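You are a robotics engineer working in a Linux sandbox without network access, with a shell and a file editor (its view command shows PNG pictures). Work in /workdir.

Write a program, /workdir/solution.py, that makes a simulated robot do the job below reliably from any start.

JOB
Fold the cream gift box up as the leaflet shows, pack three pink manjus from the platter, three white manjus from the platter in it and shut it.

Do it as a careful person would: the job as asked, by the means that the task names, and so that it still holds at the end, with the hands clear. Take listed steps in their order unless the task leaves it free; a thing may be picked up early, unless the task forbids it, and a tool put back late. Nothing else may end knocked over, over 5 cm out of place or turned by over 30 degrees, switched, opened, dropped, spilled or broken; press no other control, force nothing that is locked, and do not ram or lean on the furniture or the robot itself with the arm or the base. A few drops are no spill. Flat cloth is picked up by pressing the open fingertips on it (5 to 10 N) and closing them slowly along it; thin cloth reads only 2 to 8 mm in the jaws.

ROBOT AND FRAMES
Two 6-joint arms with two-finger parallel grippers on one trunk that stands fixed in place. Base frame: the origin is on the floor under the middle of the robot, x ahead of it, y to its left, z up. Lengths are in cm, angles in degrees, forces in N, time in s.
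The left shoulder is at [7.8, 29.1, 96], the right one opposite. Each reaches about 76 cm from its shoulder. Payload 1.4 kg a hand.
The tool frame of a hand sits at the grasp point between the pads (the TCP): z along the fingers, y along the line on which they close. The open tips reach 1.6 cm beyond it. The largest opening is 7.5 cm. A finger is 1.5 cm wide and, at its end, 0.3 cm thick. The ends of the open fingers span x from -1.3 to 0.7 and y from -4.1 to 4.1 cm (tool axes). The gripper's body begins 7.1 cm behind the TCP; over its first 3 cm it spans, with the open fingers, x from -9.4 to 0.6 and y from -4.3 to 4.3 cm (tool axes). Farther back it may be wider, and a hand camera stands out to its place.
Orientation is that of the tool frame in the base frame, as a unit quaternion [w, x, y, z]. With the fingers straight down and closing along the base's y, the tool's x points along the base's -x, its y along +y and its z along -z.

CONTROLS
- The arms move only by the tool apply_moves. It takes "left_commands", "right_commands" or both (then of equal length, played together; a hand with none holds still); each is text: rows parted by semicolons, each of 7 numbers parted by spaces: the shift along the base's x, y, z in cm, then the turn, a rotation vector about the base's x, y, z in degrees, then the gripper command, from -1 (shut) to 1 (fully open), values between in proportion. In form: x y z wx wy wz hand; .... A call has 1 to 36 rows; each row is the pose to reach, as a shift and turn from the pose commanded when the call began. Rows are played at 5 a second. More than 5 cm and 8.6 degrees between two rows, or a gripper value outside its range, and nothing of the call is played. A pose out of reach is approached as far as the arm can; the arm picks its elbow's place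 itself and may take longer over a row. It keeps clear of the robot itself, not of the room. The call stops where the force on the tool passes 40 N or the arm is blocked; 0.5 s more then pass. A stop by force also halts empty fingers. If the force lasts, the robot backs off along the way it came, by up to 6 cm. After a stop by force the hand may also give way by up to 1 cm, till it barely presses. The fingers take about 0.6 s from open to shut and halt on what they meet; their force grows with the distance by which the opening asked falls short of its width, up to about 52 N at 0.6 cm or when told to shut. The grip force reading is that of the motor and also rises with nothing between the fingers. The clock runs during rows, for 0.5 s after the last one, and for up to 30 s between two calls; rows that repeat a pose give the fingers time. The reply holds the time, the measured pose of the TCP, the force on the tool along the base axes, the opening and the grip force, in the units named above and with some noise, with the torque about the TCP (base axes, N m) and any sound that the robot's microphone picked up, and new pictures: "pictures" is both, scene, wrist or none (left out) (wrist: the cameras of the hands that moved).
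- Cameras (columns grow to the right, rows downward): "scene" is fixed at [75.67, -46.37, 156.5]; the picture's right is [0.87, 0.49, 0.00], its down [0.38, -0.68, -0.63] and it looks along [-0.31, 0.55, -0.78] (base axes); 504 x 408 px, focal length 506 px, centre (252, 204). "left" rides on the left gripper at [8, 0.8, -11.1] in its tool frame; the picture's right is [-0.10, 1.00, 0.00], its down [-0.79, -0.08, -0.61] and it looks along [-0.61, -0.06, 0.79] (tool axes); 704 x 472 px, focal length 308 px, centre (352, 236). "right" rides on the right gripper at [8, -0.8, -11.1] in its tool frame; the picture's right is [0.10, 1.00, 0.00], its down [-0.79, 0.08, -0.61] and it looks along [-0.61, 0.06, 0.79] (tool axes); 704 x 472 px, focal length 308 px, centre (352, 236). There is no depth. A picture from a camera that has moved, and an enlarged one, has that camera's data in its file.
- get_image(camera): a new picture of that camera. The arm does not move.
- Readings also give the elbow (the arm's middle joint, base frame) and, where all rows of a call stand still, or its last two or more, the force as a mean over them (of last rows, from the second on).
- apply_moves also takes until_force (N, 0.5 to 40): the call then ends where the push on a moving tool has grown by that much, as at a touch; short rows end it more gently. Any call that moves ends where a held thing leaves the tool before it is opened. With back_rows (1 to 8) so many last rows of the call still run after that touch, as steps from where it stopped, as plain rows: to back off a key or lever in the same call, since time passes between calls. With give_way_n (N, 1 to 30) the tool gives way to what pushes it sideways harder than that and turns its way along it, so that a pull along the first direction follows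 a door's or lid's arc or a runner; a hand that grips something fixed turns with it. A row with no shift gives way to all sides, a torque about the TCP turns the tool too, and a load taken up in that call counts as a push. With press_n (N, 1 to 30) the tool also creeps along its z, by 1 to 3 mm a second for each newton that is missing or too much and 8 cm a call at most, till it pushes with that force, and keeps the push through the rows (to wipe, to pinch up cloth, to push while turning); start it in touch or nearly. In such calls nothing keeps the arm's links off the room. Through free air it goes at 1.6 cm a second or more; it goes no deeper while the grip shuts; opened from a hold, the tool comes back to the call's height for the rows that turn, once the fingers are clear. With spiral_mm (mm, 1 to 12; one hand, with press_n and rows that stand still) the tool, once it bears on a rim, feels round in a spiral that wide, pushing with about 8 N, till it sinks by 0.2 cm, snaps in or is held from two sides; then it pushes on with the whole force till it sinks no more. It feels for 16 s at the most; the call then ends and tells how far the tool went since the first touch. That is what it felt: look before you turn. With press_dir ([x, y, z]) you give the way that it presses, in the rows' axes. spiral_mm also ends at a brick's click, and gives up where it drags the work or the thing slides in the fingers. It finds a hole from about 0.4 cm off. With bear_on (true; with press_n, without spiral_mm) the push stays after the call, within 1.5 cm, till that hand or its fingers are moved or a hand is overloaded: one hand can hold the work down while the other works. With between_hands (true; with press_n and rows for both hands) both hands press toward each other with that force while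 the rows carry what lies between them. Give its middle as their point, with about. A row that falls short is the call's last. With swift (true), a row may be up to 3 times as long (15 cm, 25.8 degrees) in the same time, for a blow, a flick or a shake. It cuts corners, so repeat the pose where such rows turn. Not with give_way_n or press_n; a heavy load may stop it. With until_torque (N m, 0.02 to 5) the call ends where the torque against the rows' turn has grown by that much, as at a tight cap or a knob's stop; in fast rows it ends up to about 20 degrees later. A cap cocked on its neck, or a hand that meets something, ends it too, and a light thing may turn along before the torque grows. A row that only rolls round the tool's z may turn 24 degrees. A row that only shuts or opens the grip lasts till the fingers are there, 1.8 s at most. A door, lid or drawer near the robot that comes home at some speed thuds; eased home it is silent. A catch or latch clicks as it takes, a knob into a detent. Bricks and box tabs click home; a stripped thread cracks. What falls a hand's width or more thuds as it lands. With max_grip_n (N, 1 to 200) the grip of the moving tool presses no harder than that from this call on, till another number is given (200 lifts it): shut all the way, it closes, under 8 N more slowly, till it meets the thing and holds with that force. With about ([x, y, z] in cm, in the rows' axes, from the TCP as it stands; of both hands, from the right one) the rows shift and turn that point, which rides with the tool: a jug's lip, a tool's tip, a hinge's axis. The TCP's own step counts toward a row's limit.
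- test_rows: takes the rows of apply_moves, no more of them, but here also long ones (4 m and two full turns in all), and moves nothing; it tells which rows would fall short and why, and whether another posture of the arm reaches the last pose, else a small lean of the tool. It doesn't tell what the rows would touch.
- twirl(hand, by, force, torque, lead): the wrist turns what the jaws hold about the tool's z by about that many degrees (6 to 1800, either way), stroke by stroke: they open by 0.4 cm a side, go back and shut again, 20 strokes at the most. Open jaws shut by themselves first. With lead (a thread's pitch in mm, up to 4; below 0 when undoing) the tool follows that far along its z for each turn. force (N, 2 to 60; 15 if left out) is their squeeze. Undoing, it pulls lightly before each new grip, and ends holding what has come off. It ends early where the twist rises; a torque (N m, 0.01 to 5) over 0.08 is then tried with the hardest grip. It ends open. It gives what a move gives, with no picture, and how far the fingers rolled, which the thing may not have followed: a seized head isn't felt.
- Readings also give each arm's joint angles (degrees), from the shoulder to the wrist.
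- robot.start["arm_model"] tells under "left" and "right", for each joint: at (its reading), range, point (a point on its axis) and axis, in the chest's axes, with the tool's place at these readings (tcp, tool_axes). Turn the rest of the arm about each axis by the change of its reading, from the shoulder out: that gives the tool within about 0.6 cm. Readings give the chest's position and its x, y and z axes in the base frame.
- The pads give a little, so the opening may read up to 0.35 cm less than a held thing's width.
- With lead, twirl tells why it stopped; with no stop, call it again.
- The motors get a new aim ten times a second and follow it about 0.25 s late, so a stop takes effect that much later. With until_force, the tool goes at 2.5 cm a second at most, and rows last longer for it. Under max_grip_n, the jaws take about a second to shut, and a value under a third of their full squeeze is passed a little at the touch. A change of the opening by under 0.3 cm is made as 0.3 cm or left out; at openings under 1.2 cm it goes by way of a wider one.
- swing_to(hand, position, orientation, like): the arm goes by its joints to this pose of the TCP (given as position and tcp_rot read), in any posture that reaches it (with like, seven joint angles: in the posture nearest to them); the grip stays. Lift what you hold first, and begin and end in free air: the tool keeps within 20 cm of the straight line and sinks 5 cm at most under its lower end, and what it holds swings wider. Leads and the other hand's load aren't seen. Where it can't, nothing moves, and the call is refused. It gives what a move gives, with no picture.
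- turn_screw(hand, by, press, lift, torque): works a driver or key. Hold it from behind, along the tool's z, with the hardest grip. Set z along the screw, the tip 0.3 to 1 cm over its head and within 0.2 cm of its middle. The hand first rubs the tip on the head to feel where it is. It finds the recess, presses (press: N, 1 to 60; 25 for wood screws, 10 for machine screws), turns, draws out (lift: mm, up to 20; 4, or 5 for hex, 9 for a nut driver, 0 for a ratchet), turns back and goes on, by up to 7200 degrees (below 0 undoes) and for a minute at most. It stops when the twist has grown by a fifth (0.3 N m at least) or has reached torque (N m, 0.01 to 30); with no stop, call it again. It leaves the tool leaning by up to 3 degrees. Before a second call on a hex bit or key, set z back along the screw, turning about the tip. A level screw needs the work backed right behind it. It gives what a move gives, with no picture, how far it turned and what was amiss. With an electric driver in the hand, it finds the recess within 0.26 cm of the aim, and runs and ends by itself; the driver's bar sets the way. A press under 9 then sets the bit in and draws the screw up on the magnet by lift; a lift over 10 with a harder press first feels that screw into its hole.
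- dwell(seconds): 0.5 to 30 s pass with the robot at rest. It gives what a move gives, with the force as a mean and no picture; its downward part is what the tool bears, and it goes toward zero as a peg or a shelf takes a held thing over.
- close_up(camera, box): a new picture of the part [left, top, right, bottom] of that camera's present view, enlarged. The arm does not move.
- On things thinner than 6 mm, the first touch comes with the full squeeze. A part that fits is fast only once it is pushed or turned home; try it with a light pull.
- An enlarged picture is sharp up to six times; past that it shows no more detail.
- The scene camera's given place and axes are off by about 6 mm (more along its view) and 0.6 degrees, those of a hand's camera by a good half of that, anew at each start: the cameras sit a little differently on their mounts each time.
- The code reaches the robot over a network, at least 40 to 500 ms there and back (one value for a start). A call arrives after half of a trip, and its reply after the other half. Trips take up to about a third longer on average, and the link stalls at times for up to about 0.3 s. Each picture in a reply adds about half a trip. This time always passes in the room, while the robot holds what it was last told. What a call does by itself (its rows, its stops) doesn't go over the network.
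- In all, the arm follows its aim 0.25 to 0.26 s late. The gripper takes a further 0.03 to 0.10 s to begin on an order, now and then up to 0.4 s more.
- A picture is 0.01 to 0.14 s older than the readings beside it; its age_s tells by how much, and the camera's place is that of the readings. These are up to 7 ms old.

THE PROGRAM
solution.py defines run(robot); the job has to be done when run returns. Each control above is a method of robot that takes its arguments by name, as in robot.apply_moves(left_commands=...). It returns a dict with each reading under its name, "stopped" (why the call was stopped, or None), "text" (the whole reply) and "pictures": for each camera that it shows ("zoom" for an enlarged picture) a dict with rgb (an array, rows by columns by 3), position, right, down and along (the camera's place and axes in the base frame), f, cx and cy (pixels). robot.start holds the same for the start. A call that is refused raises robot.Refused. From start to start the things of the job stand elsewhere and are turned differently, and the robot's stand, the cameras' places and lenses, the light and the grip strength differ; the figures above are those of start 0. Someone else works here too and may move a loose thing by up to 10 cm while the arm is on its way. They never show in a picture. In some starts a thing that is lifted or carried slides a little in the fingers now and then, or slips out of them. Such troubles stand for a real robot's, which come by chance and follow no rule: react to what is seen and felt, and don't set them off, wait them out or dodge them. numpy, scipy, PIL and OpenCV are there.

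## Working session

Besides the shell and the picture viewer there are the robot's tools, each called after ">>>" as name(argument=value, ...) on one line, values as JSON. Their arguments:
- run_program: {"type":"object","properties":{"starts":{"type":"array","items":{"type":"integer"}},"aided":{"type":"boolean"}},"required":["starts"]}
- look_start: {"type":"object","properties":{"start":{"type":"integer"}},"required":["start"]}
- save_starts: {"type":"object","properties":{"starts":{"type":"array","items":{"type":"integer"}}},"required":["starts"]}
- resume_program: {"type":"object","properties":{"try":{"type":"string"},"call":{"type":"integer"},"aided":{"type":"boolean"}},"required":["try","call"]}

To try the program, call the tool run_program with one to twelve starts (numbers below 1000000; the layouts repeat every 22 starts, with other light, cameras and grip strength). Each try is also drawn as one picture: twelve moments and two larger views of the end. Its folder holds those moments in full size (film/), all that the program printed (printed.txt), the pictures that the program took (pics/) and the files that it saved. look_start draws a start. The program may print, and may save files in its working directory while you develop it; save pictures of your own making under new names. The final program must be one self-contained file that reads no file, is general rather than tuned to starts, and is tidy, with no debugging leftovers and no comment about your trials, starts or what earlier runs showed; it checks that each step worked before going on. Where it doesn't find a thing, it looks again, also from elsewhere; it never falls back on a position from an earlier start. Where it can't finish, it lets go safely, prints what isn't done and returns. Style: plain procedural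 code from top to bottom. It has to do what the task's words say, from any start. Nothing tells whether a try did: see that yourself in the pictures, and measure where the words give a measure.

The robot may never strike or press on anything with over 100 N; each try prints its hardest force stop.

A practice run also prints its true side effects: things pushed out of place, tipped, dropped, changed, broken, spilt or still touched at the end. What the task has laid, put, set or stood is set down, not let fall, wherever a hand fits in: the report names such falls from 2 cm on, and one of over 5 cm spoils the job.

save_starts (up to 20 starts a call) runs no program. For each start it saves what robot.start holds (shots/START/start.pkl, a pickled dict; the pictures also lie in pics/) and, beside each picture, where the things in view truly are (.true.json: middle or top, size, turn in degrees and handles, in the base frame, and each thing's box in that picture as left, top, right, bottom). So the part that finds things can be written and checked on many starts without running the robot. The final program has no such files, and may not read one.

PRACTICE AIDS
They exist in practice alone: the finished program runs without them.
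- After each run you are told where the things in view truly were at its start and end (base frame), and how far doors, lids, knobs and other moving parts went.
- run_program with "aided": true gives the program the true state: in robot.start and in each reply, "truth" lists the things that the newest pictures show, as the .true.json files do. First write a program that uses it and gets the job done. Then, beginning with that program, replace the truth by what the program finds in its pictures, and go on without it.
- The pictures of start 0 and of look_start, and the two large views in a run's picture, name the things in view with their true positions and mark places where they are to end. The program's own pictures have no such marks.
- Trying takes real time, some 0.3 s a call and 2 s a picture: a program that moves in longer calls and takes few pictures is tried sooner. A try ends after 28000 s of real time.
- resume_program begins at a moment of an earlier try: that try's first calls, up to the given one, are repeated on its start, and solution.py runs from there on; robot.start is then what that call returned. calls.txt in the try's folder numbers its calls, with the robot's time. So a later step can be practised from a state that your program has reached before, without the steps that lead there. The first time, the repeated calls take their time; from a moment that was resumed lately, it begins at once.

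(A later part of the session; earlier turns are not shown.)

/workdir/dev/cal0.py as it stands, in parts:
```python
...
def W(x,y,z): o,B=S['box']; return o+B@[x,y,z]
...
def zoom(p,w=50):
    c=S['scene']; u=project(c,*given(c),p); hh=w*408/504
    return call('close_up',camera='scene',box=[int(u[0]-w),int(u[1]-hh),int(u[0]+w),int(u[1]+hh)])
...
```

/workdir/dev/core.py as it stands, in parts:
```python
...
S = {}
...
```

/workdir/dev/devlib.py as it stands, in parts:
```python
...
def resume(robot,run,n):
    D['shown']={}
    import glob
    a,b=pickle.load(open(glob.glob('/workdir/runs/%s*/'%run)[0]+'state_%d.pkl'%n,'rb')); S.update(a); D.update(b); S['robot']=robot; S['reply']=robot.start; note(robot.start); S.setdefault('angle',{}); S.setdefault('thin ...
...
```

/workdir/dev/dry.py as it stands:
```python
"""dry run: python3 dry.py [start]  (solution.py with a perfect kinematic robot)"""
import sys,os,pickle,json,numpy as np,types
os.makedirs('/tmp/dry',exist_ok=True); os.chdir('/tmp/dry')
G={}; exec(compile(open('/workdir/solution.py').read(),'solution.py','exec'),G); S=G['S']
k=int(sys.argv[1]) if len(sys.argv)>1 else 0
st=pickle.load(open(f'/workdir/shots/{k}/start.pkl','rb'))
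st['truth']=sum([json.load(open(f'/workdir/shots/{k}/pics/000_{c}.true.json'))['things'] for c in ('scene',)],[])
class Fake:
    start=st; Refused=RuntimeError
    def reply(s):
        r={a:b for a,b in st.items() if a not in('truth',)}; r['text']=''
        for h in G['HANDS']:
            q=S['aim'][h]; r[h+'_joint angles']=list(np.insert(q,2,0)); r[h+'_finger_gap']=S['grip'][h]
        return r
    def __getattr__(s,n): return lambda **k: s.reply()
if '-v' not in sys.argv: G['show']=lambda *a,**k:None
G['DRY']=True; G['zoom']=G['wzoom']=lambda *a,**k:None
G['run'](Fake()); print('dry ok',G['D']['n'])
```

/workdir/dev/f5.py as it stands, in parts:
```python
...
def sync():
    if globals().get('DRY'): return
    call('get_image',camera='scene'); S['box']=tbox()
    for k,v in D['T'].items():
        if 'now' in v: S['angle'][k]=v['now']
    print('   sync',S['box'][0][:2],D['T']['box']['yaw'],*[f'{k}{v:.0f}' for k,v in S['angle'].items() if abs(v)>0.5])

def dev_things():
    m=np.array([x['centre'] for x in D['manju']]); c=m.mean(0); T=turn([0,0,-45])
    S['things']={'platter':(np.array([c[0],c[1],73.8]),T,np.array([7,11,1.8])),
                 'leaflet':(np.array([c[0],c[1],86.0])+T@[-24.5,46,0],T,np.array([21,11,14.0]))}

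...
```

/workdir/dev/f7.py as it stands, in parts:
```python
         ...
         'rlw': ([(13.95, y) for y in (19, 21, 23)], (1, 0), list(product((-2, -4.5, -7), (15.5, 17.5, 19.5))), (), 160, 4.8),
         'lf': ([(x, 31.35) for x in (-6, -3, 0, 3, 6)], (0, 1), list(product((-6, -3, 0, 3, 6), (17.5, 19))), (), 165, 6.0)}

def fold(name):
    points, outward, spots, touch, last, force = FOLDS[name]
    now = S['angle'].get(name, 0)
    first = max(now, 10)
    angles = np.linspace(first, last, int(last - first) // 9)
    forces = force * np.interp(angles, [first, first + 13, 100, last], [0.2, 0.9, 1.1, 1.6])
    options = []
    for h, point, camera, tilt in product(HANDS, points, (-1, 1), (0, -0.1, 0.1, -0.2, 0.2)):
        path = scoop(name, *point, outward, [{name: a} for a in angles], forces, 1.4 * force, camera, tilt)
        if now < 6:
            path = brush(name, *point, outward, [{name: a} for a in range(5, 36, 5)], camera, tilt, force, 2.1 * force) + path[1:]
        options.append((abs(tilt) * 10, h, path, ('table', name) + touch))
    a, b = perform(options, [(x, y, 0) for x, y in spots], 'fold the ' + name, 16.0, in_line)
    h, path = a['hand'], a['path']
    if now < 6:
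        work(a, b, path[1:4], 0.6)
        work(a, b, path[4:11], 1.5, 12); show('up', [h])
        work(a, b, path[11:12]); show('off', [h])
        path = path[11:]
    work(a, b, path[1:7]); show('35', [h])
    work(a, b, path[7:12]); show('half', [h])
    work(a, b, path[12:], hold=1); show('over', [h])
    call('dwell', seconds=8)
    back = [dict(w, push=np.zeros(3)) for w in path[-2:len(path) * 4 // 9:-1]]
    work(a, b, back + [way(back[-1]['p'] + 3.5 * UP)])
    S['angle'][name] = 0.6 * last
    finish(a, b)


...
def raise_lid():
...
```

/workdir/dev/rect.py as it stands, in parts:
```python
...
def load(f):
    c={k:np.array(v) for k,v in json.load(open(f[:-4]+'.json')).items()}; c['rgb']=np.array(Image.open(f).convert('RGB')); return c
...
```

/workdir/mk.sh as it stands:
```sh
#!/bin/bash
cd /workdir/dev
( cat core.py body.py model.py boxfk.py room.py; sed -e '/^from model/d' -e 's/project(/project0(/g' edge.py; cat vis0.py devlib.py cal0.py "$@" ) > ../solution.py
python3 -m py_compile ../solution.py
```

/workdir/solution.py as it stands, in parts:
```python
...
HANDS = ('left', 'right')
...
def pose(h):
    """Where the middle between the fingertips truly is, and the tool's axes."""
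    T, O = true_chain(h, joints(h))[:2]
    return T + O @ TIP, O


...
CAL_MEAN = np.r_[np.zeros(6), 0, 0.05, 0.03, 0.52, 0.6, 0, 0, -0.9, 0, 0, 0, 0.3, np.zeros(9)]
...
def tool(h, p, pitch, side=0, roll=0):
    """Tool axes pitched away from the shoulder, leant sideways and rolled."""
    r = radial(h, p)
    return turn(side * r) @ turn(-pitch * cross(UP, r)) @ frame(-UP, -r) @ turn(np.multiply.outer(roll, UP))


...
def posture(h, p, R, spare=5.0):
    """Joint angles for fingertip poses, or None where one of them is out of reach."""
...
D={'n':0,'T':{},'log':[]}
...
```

>>> resume_program(try="047_start0", call=228, aided=true)

```text
start 0: the program ran to its end; ended at 904 s after 47 calls; force stops 0; side effects: none; picture: runs/049_start0/film.png
truly, at the start (base frame, cm): cream gift box middle [40.8, 15.8, 72.1], turned -46.0 degrees; pink manju middle [63.1, 0.9, 74.2], turned -45.0 degrees; cream gift box inside top [40.9, 16.0, 72.3], turned -46.0 degrees; pink manju middle [57.6, -4.6, 74.2], turned -45.0 degrees; pink manju middle [52.1, -10.1, 74.2], turned -45.0 degrees; white manju middle [57.8, -15.8, 74.2], turned -45.0 degrees; white manju middle [63.3, -10.2, 74.2], turned -45.0 degrees; white manju middle [68.8, -4.7, 74.2], turned -45.0 degrees; cream gift box left front ear middle [24.6, 17.9, 72.1], turned to -0.0 degrees (shut 90.0, open 0.0); cream gift box front wall middle [33.4, 8.8, 72.1], turned to -0.0 degrees (shut 90.0, open 0.0); cream gift box wall top middle [31.3, 6.8, 72.1], turned to -0.0 degrees (shut 90.0, open 0.0); cream gift box left side middle [32.0, 25.0, 72.1], turned to 0.0 degrees (shut 90.0, open 0.0); cream gift box inner wall middle [29.3, 4.8, 72.1], turned to -0.0 degrees (shut 90.0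, open 0.0); cream gift box right front ear middle [42.2, -0.4, 72.1], turned to -0.0 degrees (shut 90.0, open 0.0); cream gift box left back ear middle [39.3, 32.1, 72.1], turned to 0.0 degrees (shut 90.0, open 0.0); cream gift box back wall middle [48.2, 22.9, 72.1], turned to -0.0 degrees (shut 90.0, open 0.0)
truly, at the end (base frame, cm): cream gift box middle [27.1, 13.6, 72.2], turned -45.0 degrees; pink manju middle [63.1, 0.9, 74.2], turned -45.0 degrees; cream gift box inside top [27.2, 13.7, 72.3], turned -45.0 degrees; pink manju middle [57.6, -4.6, 74.2], turned -45.0 degrees; pink manju middle [52.1, -10.1, 74.2], turned -45.0 degrees; white manju middle [57.8, -15.8, 74.2], turned -45.0 degrees; white manju middle [63.3, -10.2, 74.2], turned -45.0 degrees; white manju middle [68.8, -4.7, 74.2], turned -45.0 degrees; cream gift box left lid wing middle [34.6, 34.6, 74.1], turned to 99.6 degrees (shut 90.0, open 0.0); cream gift box left back ear middle [26.7, 23.8, 74.8], turned to 97.1 degrees (shut 90.0, open 0.0); cream gift box lid flap middle [46.8, 33.6, 74.0], turned to 62.6 degrees (shut 90.0, open 0.0); cream gift box lid middle [41.1, 27.8, 72.1], turned to 0.0 degrees (shut 90.0, open 0.0); cream gift box left side middle [19.8, 20.8, 74.7], turned to 88.7 degrees (shut 90.0, open 0.0); cream gift box back wall middle [34.3, 20.9, 72.2], turned to -0.0 degrees (shut 90.0, open 0.0); cream gift box right lid wing middle [47.9, 21.5, 74.0], turned to 102.9 degrees (shut 90.0, open 0.0); cream gift box right front ear middle [27.0, 3.3, 74.7], turned to 89.6 degrees (shut 90.0, open 0.0)
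truly, parts that move: cream gift box left front ear turns from 90 (shut) to 0 (open) degrees: -0 at the start, -0 to -0 on the way, -0 at the end; cream gift box front wall turns from 90 (shut) to 0 (open) degrees: -0 at the start, -0 to -0 on the way, -0 at the end; cream gift box wall top turns from 90 (shut) to 0 (open) degrees: -0 at the start, -0 to -0 on the way, -0 at the end; cream gift box left side turns from 90 (shut) to 0 (open) degrees: 0 at the start, 0 to 88.8 on the way, 88.7 at the end; cream gift box inner wall turns from 90 (shut) to 0 (open) degrees: -0 at the start, -0 to -0 on the way, -0 at the end; cream gift box right front ear turns from 90 (shut) to 0 (open) degrees: -0 at the start, -0 to 89.6 on the way, 89.6 at the end; cream gift box left back ear turns from 90 (shut) to 0 (open) degrees: 0 at the start, 0 to 97.1 on the way, 97.1 at the end; cream gift box back wall turns from 90 (shut) to 0 (open) degrees: -0 at the start, -0.3 to -0 on the way, -0 at the end
   sync [26.8 13.2] -45.0 ls89 lfe90 rfe90 lbe97 iw100 rs90 fw90 wt79 rbe98
 > fold the lf l c0.0 leaflet2.8 p[-6. 29. 3.] z[-0. -0.1 -1. ] x[-1. -0. 0.] r c1.1 rbe0.2 p[-3. 18. 0.] z[-0.2 0.7 -0.7] x[-1. -0.3 -0. ] apart -0.1
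[234] up L [-5.98 25.94 3.13] e[0.02 -1.49 0.5 ] r3 F[1. 11. 6.] g6.62 lf=48 box[0.  0.  0.2] -45 t0
[235] off L [-6.33 28.61 2.74] e[-0.33 -0.32 0.11] r2 F[-1. -1. 0.] g6.51 lf=24 box[0.  0.  0.2] -45 t0
[236] 35 L [-6.18 24.67 2.4 ] e[-0.18 -2.9 -0.03] r6 F[3. 7. -3.] g5.72 lf=74 box[0.  0.  0.2] -45 t0
[237] half L [-6.19 24.52 2.86] e[-0.19 -1.09 -0.42] r3 F[1. 8. -4.] g3.52 lf=105 box[0.1 0.1 0.2] -45 t0
[238] over L [-7.16 18.65 0.44] e[-1.16 -3.8 -0.73] r9 F[0. -1. 8.] g3.45 lf=76 box[-0.   0.1  0.2] -45 t0
   sync [27.  13.4] -45.0 ls89 lfe90 rfe90 lbe97 lf63 iw100 rs90 fw90 wt79 rbe98
 > fold the rlw l c0.0 lf3.6 p[12. 19. 3.] z[-0.1 -0. -1. ] x[-0. -1. 0.] r c1.1 base1.6 p[-5. 17. 0.] z[-0.  0.7 -0.7] x[ 0.4 -0.6 -0.7] apart 0.8
[249] up L [9.35 18.74 2.43] e[-0.69 -0.26 -0.24] r2 F[12. -1. 2.] g6.58 lf=63 rlw=32 box[0.  0.  0.2] -45 t0
[250] off L [11.14 19.02 2.5 ] e[-0.39 0.02 -0.16] r1 F[-2. -1. 1.] g6.49 rlw=14 box[0.  0.  0.2] -45 t0
[251] 35 L [9.55 18.92 2.4 ] e[-0.62 -0.08 -0.08] r2 F[9. 0. -2.] g5.68 rlw=40 box[-0.1  0.1  0.2] -45 t0
[252] half L [7.49 18.81 3.54] e[-0.66 -0.19 0.26] r2 F[6. 2. 2.] g3.56 rlw=91 box[-0.1  0.1  0.2] -45 t0
[253] over L [4.22 18.75 0.7 ] e[-1.01 -0.25 -0.75] r3 F[1. -0. 7.] g3.54 rlw=172 box[-0.1  0.1  0.2] -45 t0
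   sync [27.  13.5] -45.0 ls89 lfe90 rfe90 lbe97 lf63 iw100 rs90 fw90 wt79 rbe98 rlw103
 > fold the llw l c0.0 lf3.6 p[-12. 19.  3.] z[ 0.1 -0. -1. ] x[-0. -1. 0.] r c0.7 rlw2.5 p[ 2. 18. 0.] z[-0.1 0.6 -0.8] x[-0.6 -0.7 -0.4] apart 1.8
[264] up L [-9.79 18.67 2.56] e[0.25 -0.33 -0.1 ] r1 F[-11. -1.  0.] g6.62 llw=32 rlw=103 box[0.  0.  0.2] -45 t0
[265] off L [-11.15 19.26  2.66] e[0.38 0.26 -0.01] r2 F[0. 0. -0.] g6.51 llw=13 box[0.  0.  0.2] -45 t0
[266] 35 L [-9.9 19.17 2.65] e[0.27 0.18 0.17] r1 F[-6. 0. 0.] g5.63 llw=43 box[0.  0.  0.2] -45 t0
[267] half L [-7.27 19.23 3.45] e[0.88 0.23 0.17] r2 F[-6. -1. 1.] g3.54 llw=104 box[0.  0.  0.2] -45 t0
[268] over L [-4.88 19.22 0.97] e[0.36 0.22 -0.46] r1 F[-2. 1. 5.] g3.52 llw=166 box[0.  0.  0.2] -45 t0
   sync [27.1 13.6] -45.0 ls89 lfe90 rfe90 lbe97 llw100 lf63 iw100 rs90 fw90 wt79 rbe98 rlw103
```

```bash
cd /workdir
sed -i 's/(), 165, 6.0)}/(), 165, 4.5)}/; s/\[0.2, 0.9, 1.1, 1.6\]/[0.2, 0.8, 0.9, 1.6]/; s/forces, 1.4 \* force, camera, tilt)/forces, 1.4 * force, camera, tilt, 1.5, 3.8)/' dev/f7.py
tail -2 runs/049_start0/calls.txt
cat > dev/e18.py <<'E'
def run(robot):
    resume(robot,'049',275); dev_things(); sync()
    for n in ('lf',): fold(n); sync()
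    if min(S['angle'][n] for n in ('lf','rlw','llw'))>85: raise_lid(); sync()
    zoom(W(0, 8, 6), 110)
E
./mk.sh f5.py f6.py f7.py e18.py; cd dev; time OMP_NUM_THREADS=1 python3 dry.py 2>&1 | tail -5
```

```text
274 902.9 s get_image
275 903.4 s close_up
 > fold the lf l c0.0 rlw1.5 p[ 3. 28. 6.] z[-0. -0.1 -1. ] x[-1. -0. 0.] r c1.1 base1.6 p[-3. 17. 0.] z[-0.  0.7 -0.7] x[ 0.4 -0.6 -0.7] apart 2.0
 > raise the lid l c0.4 rlw0.4 p[ 4. 25. 3.] z[-0. -0.1 -1. ] x[-1. -0. 0.] r c0.4 robot0.1 p[ 3. -3. 0.] z[-0.1 0.2 -1. ] x[ 0.9 -0.4 -0.2] apart -0.1
dry ok 301
real	0m7.593s
user	0m6.689s
sys	0m0.357s
```

>>> resume_program(try="049_start0", call=275, aided=true)

```text
start 0: the program ran to its end; ended at 1019 s after 30 calls; force stops 0; side effects: none; picture: runs/050_start0/film.png
truly, at the start (base frame, cm): cream gift box middle [40.8, 15.8, 72.1], turned -46.0 degrees; pink manju middle [63.1, 0.9, 74.2], turned -45.0 degrees; cream gift box inside top [40.9, 16.0, 72.3], turned -46.0 degrees; pink manju middle [57.6, -4.6, 74.2], turned -45.0 degrees; pink manju middle [52.1, -10.1, 74.2], turned -45.0 degrees; white manju middle [57.8, -15.8, 74.2], turned -45.0 degrees; white manju middle [63.3, -10.2, 74.2], turned -45.0 degrees; white manju middle [68.8, -4.7, 74.2], turned -45.0 degrees; cream gift box left front ear middle [24.6, 17.9, 72.1], turned to -0.0 degrees (shut 90.0, open 0.0); cream gift box front wall middle [33.4, 8.8, 72.1], turned to -0.0 degrees (shut 90.0, open 0.0); cream gift box wall top middle [31.3, 6.8, 72.1], turned to -0.0 degrees (shut 90.0, open 0.0); cream gift box left side middle [32.0, 25.0, 72.1], turned to 0.0 degrees (shut 90.0, open 0.0); cream gift box inner wall middle [29.3, 4.8, 72.1],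 turned to -0.0 degrees (shut 90.0, open 0.0); cream gift box right front ear middle [42.2, -0.4, 72.1], turned to -0.0 degrees (shut 90.0, open 0.0); cream gift box left back ear middle [39.3, 32.1, 72.1], turned to 0.0 degrees (shut 90.0, open 0.0); cream gift box back wall middle [48.2, 22.9, 72.1], turned to -0.0 degrees (shut 90.0, open 0.0)
truly, at the end (base frame, cm): cream gift box middle [27.0, 13.6, 72.1], turned -45.0 degrees; pink manju middle [63.1, 0.9, 74.2], turned -45.0 degrees; cream gift box inside top [27.1, 13.7, 72.3], turned -45.0 degrees; pink manju middle [57.6, -4.6, 74.2], turned -45.0 degrees; pink manju middle [52.1, -10.1, 74.2], turned -45.0 degrees; white manju middle [57.8, -15.8, 74.2], turned -45.0 degrees; white manju middle [63.3, -10.2, 74.2], turned -45.0 degrees; white manju middle [68.8, -4.7, 74.2], turned -45.0 degrees; cream gift box left lid wing middle [34.4, 34.4, 74.8], turned to 99.5 degrees (shut 90.0, open 0.0); cream gift box lid flap middle [45.5, 32.3, 75.5], turned to 102.4 degrees (shut 90.0, open 0.0); cream gift box left back ear middle [26.7, 23.7, 74.8], turned to 97.0 degrees (shut 90.0, open 0.0); cream gift box lid middle [41.0, 27.7, 72.8], turned to 5.2 degrees (shut 90.0, open 0.0); cream gift box left side middle [19.8, 20.7, 74.7], turned to 88.7 degrees (shut 90.0, open 0.0); cream gift box back wall middle [34.2, 20.8, 72.2], turned to 0.2 degrees (shut 90.0, open 0.0); cream gift box right lid wing middle [47.7, 21.3, 74.8], turned to 102.7 degrees (shut 90.0, open 0.0); cream gift box right front ear middle [27.0, 3.3, 74.7], turned to 89.6 degrees (shut 90.0, open 0.0)
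truly, parts that move: cream gift box left front ear turns from 90 (shut) to 0 (open) degrees: -0 at the start, -0 to -0 on the way, -0 at the end; cream gift box front wall turns from 90 (shut) to 0 (open) degrees: -0 at the start, -0 to 89.6 on the way, 89.6 at the end; cream gift box wall top turns from 90 (shut) to 0 (open) degrees: -0 at the start, -0 to 78.7 on the way, 78.7 at the end; cream gift box left side turns from 90 (shut) to 0 (open) degrees: 0 at the start, 0 to 88.8 on the way, 88.7 at the end; cream gift box inner wall turns from 90 (shut) to 0 (open) degrees: -0 at the start, -0 to 100.3 on the way, 100.3 at the end; cream gift box right front ear turns from 90 (shut) to 0 (open) degrees: -0 at the start, -0 to 89.6 on the way, 89.6 at the end; cream gift box left back ear turns from 90 (shut) to 0 (open) degrees: 0 at the start, 0 to 97.1 on the way, 97 at the end; cream gift box back wall turns from 90 (shut) to 0 (open) degrees: -0 at the start, -0.3 to 0.2 on the way, 0.2 at the end
   sync [27.1 13.6] -45.0 ls89 lfe90 rfe90 lbe97 llw100 lf63 iw100 rs90 fw90 wt79 rbe98 rlw103
 > fold the lf l c0.0 rlw1.5 p[ 3. 28. 6.] z[-0. -0.1 -1. ] x[-1. -0. 0.] r c1.1 base1.6 p[-3. 17. 0.] z[-0.  0.7 -0.7] x[ 0.4 -0.6 -0.7] apart 2.0
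[280] 35 L [2.88 23.96 2.68] e[-0.12 -1.23 -0.36] r3 F[2. 5. -2.] g3.85 llw=100 lf=117 box[0.  0.  0.2] -45 t0
[281] half L [2.92 22.1  1.45] e[-0.07 -0.95 -0.56] r2 F[0. 3. 2.] g3.85 lf=158 box[0.  0.  0.2] -45 t0
[282] over L [2.87 21.98 0.59] e[-0.13 -0.61 -0.55] r2 F[-1. 1. 7.] g3.83 lf=172 box[0.  0.  0.2] -45 t0
   sync [27.1 13.6] -45.0 ls89 lfe90 rfe90 lbe97 llw100 lf103 iw100 rs90 fw90 wt79 rbe98 rlw103
 > raise the lid l c0.4 rlw0.4 p[ 4. 25. 3.] z[-0. -0.1 -1. ] x[-1. -0. 0.] r c0.4 robot0.1 p[ 3. -3. 0.] z[-0.1 0.2 -1. ] x[ 0.9 -0.4 -0.2] apart -0.1
[292] in L [4.14 23.63 0.14] e[0.14 -0.33 -0.09] r2 F[1. 7. 1.] g6.56 lf=103 box[0.  0.  0.1] -45 t0
[293] up L [4.11 21.27 8.99] e[0.11 -0.56 -0.11] r1 F[1. 5. 1.] g6.56 l=16 box[0.  0.  0.1] -45 t0
[294] off L [4.24 23.17 9.21] e[0.24 -0.16 0.1 ] r1 F[-2. -2. -0.] g6.51  box[0.  0.  0.1] -45 t0
[295] in2 L [4.41 23.68 1.01] e[0.42 0.13 -0.04] r2 F[1. 5. -0.] g6.56 l=0 box[0.  0.  0.1] -45 t0
[296] 35 L [4.41 21.12 9.76] e[0.41 0.63 0.11] r2 F[1. 5. 1.] g6.56 l=17 box[0.  0.  0.1] -45 t0
[297] half L [3.88 8.52 16.74] e[-0.12 -0.92 0.05] r2 F[2. 0. -1.] g6.51  box[0.  0.  0.1] -45 t0
[298] over L [4.04 2.52 17.03] e[0.04 -0.88 0.01] r2 F[3. 1. 1.] g6.51  box[0.  0.  0.1] -45 t0
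[300] back L [4.2 19.22 15.83] e[0.2  0.13 -0.02] r1 F[0. 0. -2.] g6.51  box[0.  0.  0.1] -45 t0
   sync [27.  13.6] -45.0 ls89 lfe90 rfe90 lbe97 llw100 l5 lf102 iw100 rs90 fw90 wt79 rbe98 rlw103
```

```bash
cd /workdir
python3 -c "
import pickle
for n in range(284,290): print(n,pickle.load(open('runs/050_start0/state_%d.pkl'%n,'rb'))[1]['name'])"
cat > dev/an14.py <<'E'
import sys,os,pickle,numpy as np,time,glob,json
os.makedirs('/tmp/dry',exist_ok=True); os.chdir('/tmp/dry')
exec(compile(open('/workdir/solution.py').read(),'solution.py','exec'))
a,b=pickle.load(open('/workdir/runs/045_start0/state_247.pkl','rb')); S.update(a); D.update(b)
for h in HANDS: S['cal'][h]=CAL_MEAN.copy()
def minpitch(h,c):
    for th in range(0,70,2):
        R=tool(h,c,th); p=c+[0,0,-0.4+1.75]+R@[0.25,0,0.9]-[0,0,1.0]
        if posture(h,p,R,3) is not None: return th
    return 99
for k in range(22):
    T={}
    for cam in ('scene','left','right'):
        for t in json.load(open(f'/workdir/shots/{k}/pics/000_{cam}.true.json'))['things']:
            if 'manju' in t['name']: T[tuple(t['centre'])]=t['name']
            if t['name']=='cream gift box': bx=t
    M=np.array(list(T)); uv=np.c_[M[:,0]-M[:,1],M[:,0]+M[:,1]]/2**.5; o=np.lexsort((uv[:,1].round(),(uv[:,0]/3).round()))
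    c=bx['centre']
    print(k,uv.mean(0).round(1),'box',(np.array([c[0]-c[1],c[0]+c[1]])/2**.5).round(0),bx['yaw'],' '.join(f"{T[tuple(m)][0]}{minpitch('right',m):2d}/{minpitch('left',m):2d}" for m in M[o]))
E
cd dev; OMP_NUM_THREADS=1 python3 an14.py
```

```text
284 apply_moves
285 apply_moves
286 apply_moves
287 apply_moves
288 get_image
289 apply_moves
0 [48.  37.5] box [18. 40.] -46.0 p 4/30 p20/32 p38/36 w12/50 w28/54 w46/60
1 [43.  37.5] box [14. 39.] -50.0 p 0/18 p18/20 p36/26 w 6/36 w24/40 w42/44
2 [53.  37.5] box [22. 39.] -40.0 p10/42 p26/44 p44/50 w18/99 w34/99 w52/99
3 [48.  42.5] box [18. 44.] -45.0 p16/30 p32/34 p52/42 w22/52 w40/56 w62/66
4 [43.  37.5] box [ 9. 40.] -49.0 p 0/18 p18/20 p36/26 w 6/36 w24/40 w42/44
5 [53.  37.5] box [21. 38.] -42.0 p10/42 p26/44 p44/50 w18/99 w34/99 w52/99
6 [38.  37.5] box [ 6. 39.] -54.0 p 0/ 6 p16/10 p34/14 w 2/24 w20/28 w38/32
7 [38.  37.5] box [10. 38.] -45.0 p 0/ 6 p16/10 p34/14 w 2/24 w20/28 w38/32
8 [53.  37.5] box [23. 39.] -50.0 p 8/42 p26/44 p44/50 w18/99 w34/99 w52/99
9 [43.  37.5] box [15. 38.] -44.0 p 0/18 p18/20 p36/26 w 6/36 w24/40 w42/44
10 [48.  37.5] box [16. 39.] -50.0 p 4/30 p20/32 p38/36 w12/50 w28/54 w46/60
11 [43.  37.5] box [13. 40.] -45.0 p 0/18 p18/20 p36/26 w 6/36 w24/40 w42/44
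12 [43.  37.5] box [14. 40.] -44.0 p 0/18 p18/20 p36/26 w 6/36 w24/40 w42/44
13 [43.  37.5] box [16. 38.] -45.0 p 0/18 p18/20 p36/26 w 6/36 w24/40 w42/44
14 [48.  37.5] box [20. 38.] -45.0 p 4/30 p20/32 p38/36 w12/50 w28/54 w46/60
15 [48.  37.5] box [17. 39.] -39.0 p 4/30 p20/32 p38/36 w12/50 w28/54 w46/60
16 [53.  37.5] box [21. 40.] -60.0 p 8/42 p26/44 p44/50 w18/99 w34/99 w52/99
17 [48.  37.5] box [21. 38.] -48.0 p 4/30 p20/32 p38/36 w12/50 w28/54 w46/60
18 [43.  47.5] box [11. 51.] -43.0 p22/22 p42/28 p68/36 w28/40 w46/46 w99/56
19 [48.  37.5] box [21. 39.] -45.0 p 4/30 p20/32 p38/36 w12/50 w28/54 w46/60
20 [38.  42.5] box [ 5. 45.] -33.0 p10/ 8 p26/12 p46/20 w14/26 w30/30 w50/36
21 [38.  42.5] box [ 8. 45.] -56.0 p10/ 8 p26/12 p46/20 w14/26 w30/30 w50/36
```

```bash
cd /workdir; ls; ls dev; cat mk.sh; wc -l dev/*.py
```

```text
__pycache__
dev
mk.sh
mont.py
pics
runs
shots
solution.py
start0
tab.py
view
an1.py
an10.py
an11.py
an12.py
an13.py
an14.py
an2.py
an3.py
an4.py
an5.py
an6.py
an7.py
an8.py
an9.py
body.py
boxfk.py
cal0.py
core.py
devlib.py
dry.py
e0.py
e1.py
e10.py
e11.py
e12.py
e13.py
e14.py
e15.py
e16.py
e17.py
e18.py
e19.py
e2.py
e3.py
e4.py
e5.py
e6.py
e7.py
e8.py
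e9.py
edge.py
f1.py
f2.py
f3.py
f4.py
f5.py
f6.py
f7.py
kin.py
lib0.py
model.py
rect.py
room.py
vis0.py
#!/bin/bash
cd /workdir/dev
( cat core.py body.py model.py boxfk.py room.py; sed -e '/^from model/d' -e 's/project(/project0(/g' edge.py; cat vis0.py devlib.py cal0.py "$@" ) > ../solution.py
python3 -m py_compile ../solution.py
    16 dev/an1.py
    22 dev/an10.py
    24 dev/an11.py
    10 dev/an12.py
    19 dev/an13.py
    19 dev/an14.py
    32 dev/an2.py
    22 dev/an3.py
    18 dev/an4.py
    27 dev/an5.py
    15 dev/an6.py
     9 dev/an7.py
    32 dev/an8.py
    10 dev/an9.py
    30 dev/body.py
    33 dev/boxfk.py
    29 dev/cal0.py
   253 dev/core.py
    44 dev/devlib.py
    18 dev/dry.py
     1 dev/e0.py
    14 dev/e1.py
    13 dev/e10.py
     6 dev/e11.py
    18 dev/e12.py
    14 dev/e13.py
     3 dev/e14.py
     7 dev/e15.py
     8 dev/e16.py
     5 dev/e17.py
     5 dev/e18.py
    13 dev/e19.py
    19 dev/e2.py
    18 dev/e3.py
    17 dev/e4.py
    14 dev/e5.py
    12 dev/e6.py
     5 dev/e7.py
    21 dev/e8.py
     9 dev/e9.py
    43 dev/edge.py
   104 dev/f1.py
   161 dev/f2.py
   252 dev/f3.py
   279 dev/f4.py
   283 dev/f5.py
    83 dev/f6.py
   104 dev/f7.py
    25 dev/kin.py
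    93 dev/lib0.py
    23 dev/model.py
    20 dev/rect.py
   189 dev/room.py
    41 dev/vis0.py
  2604 total
```

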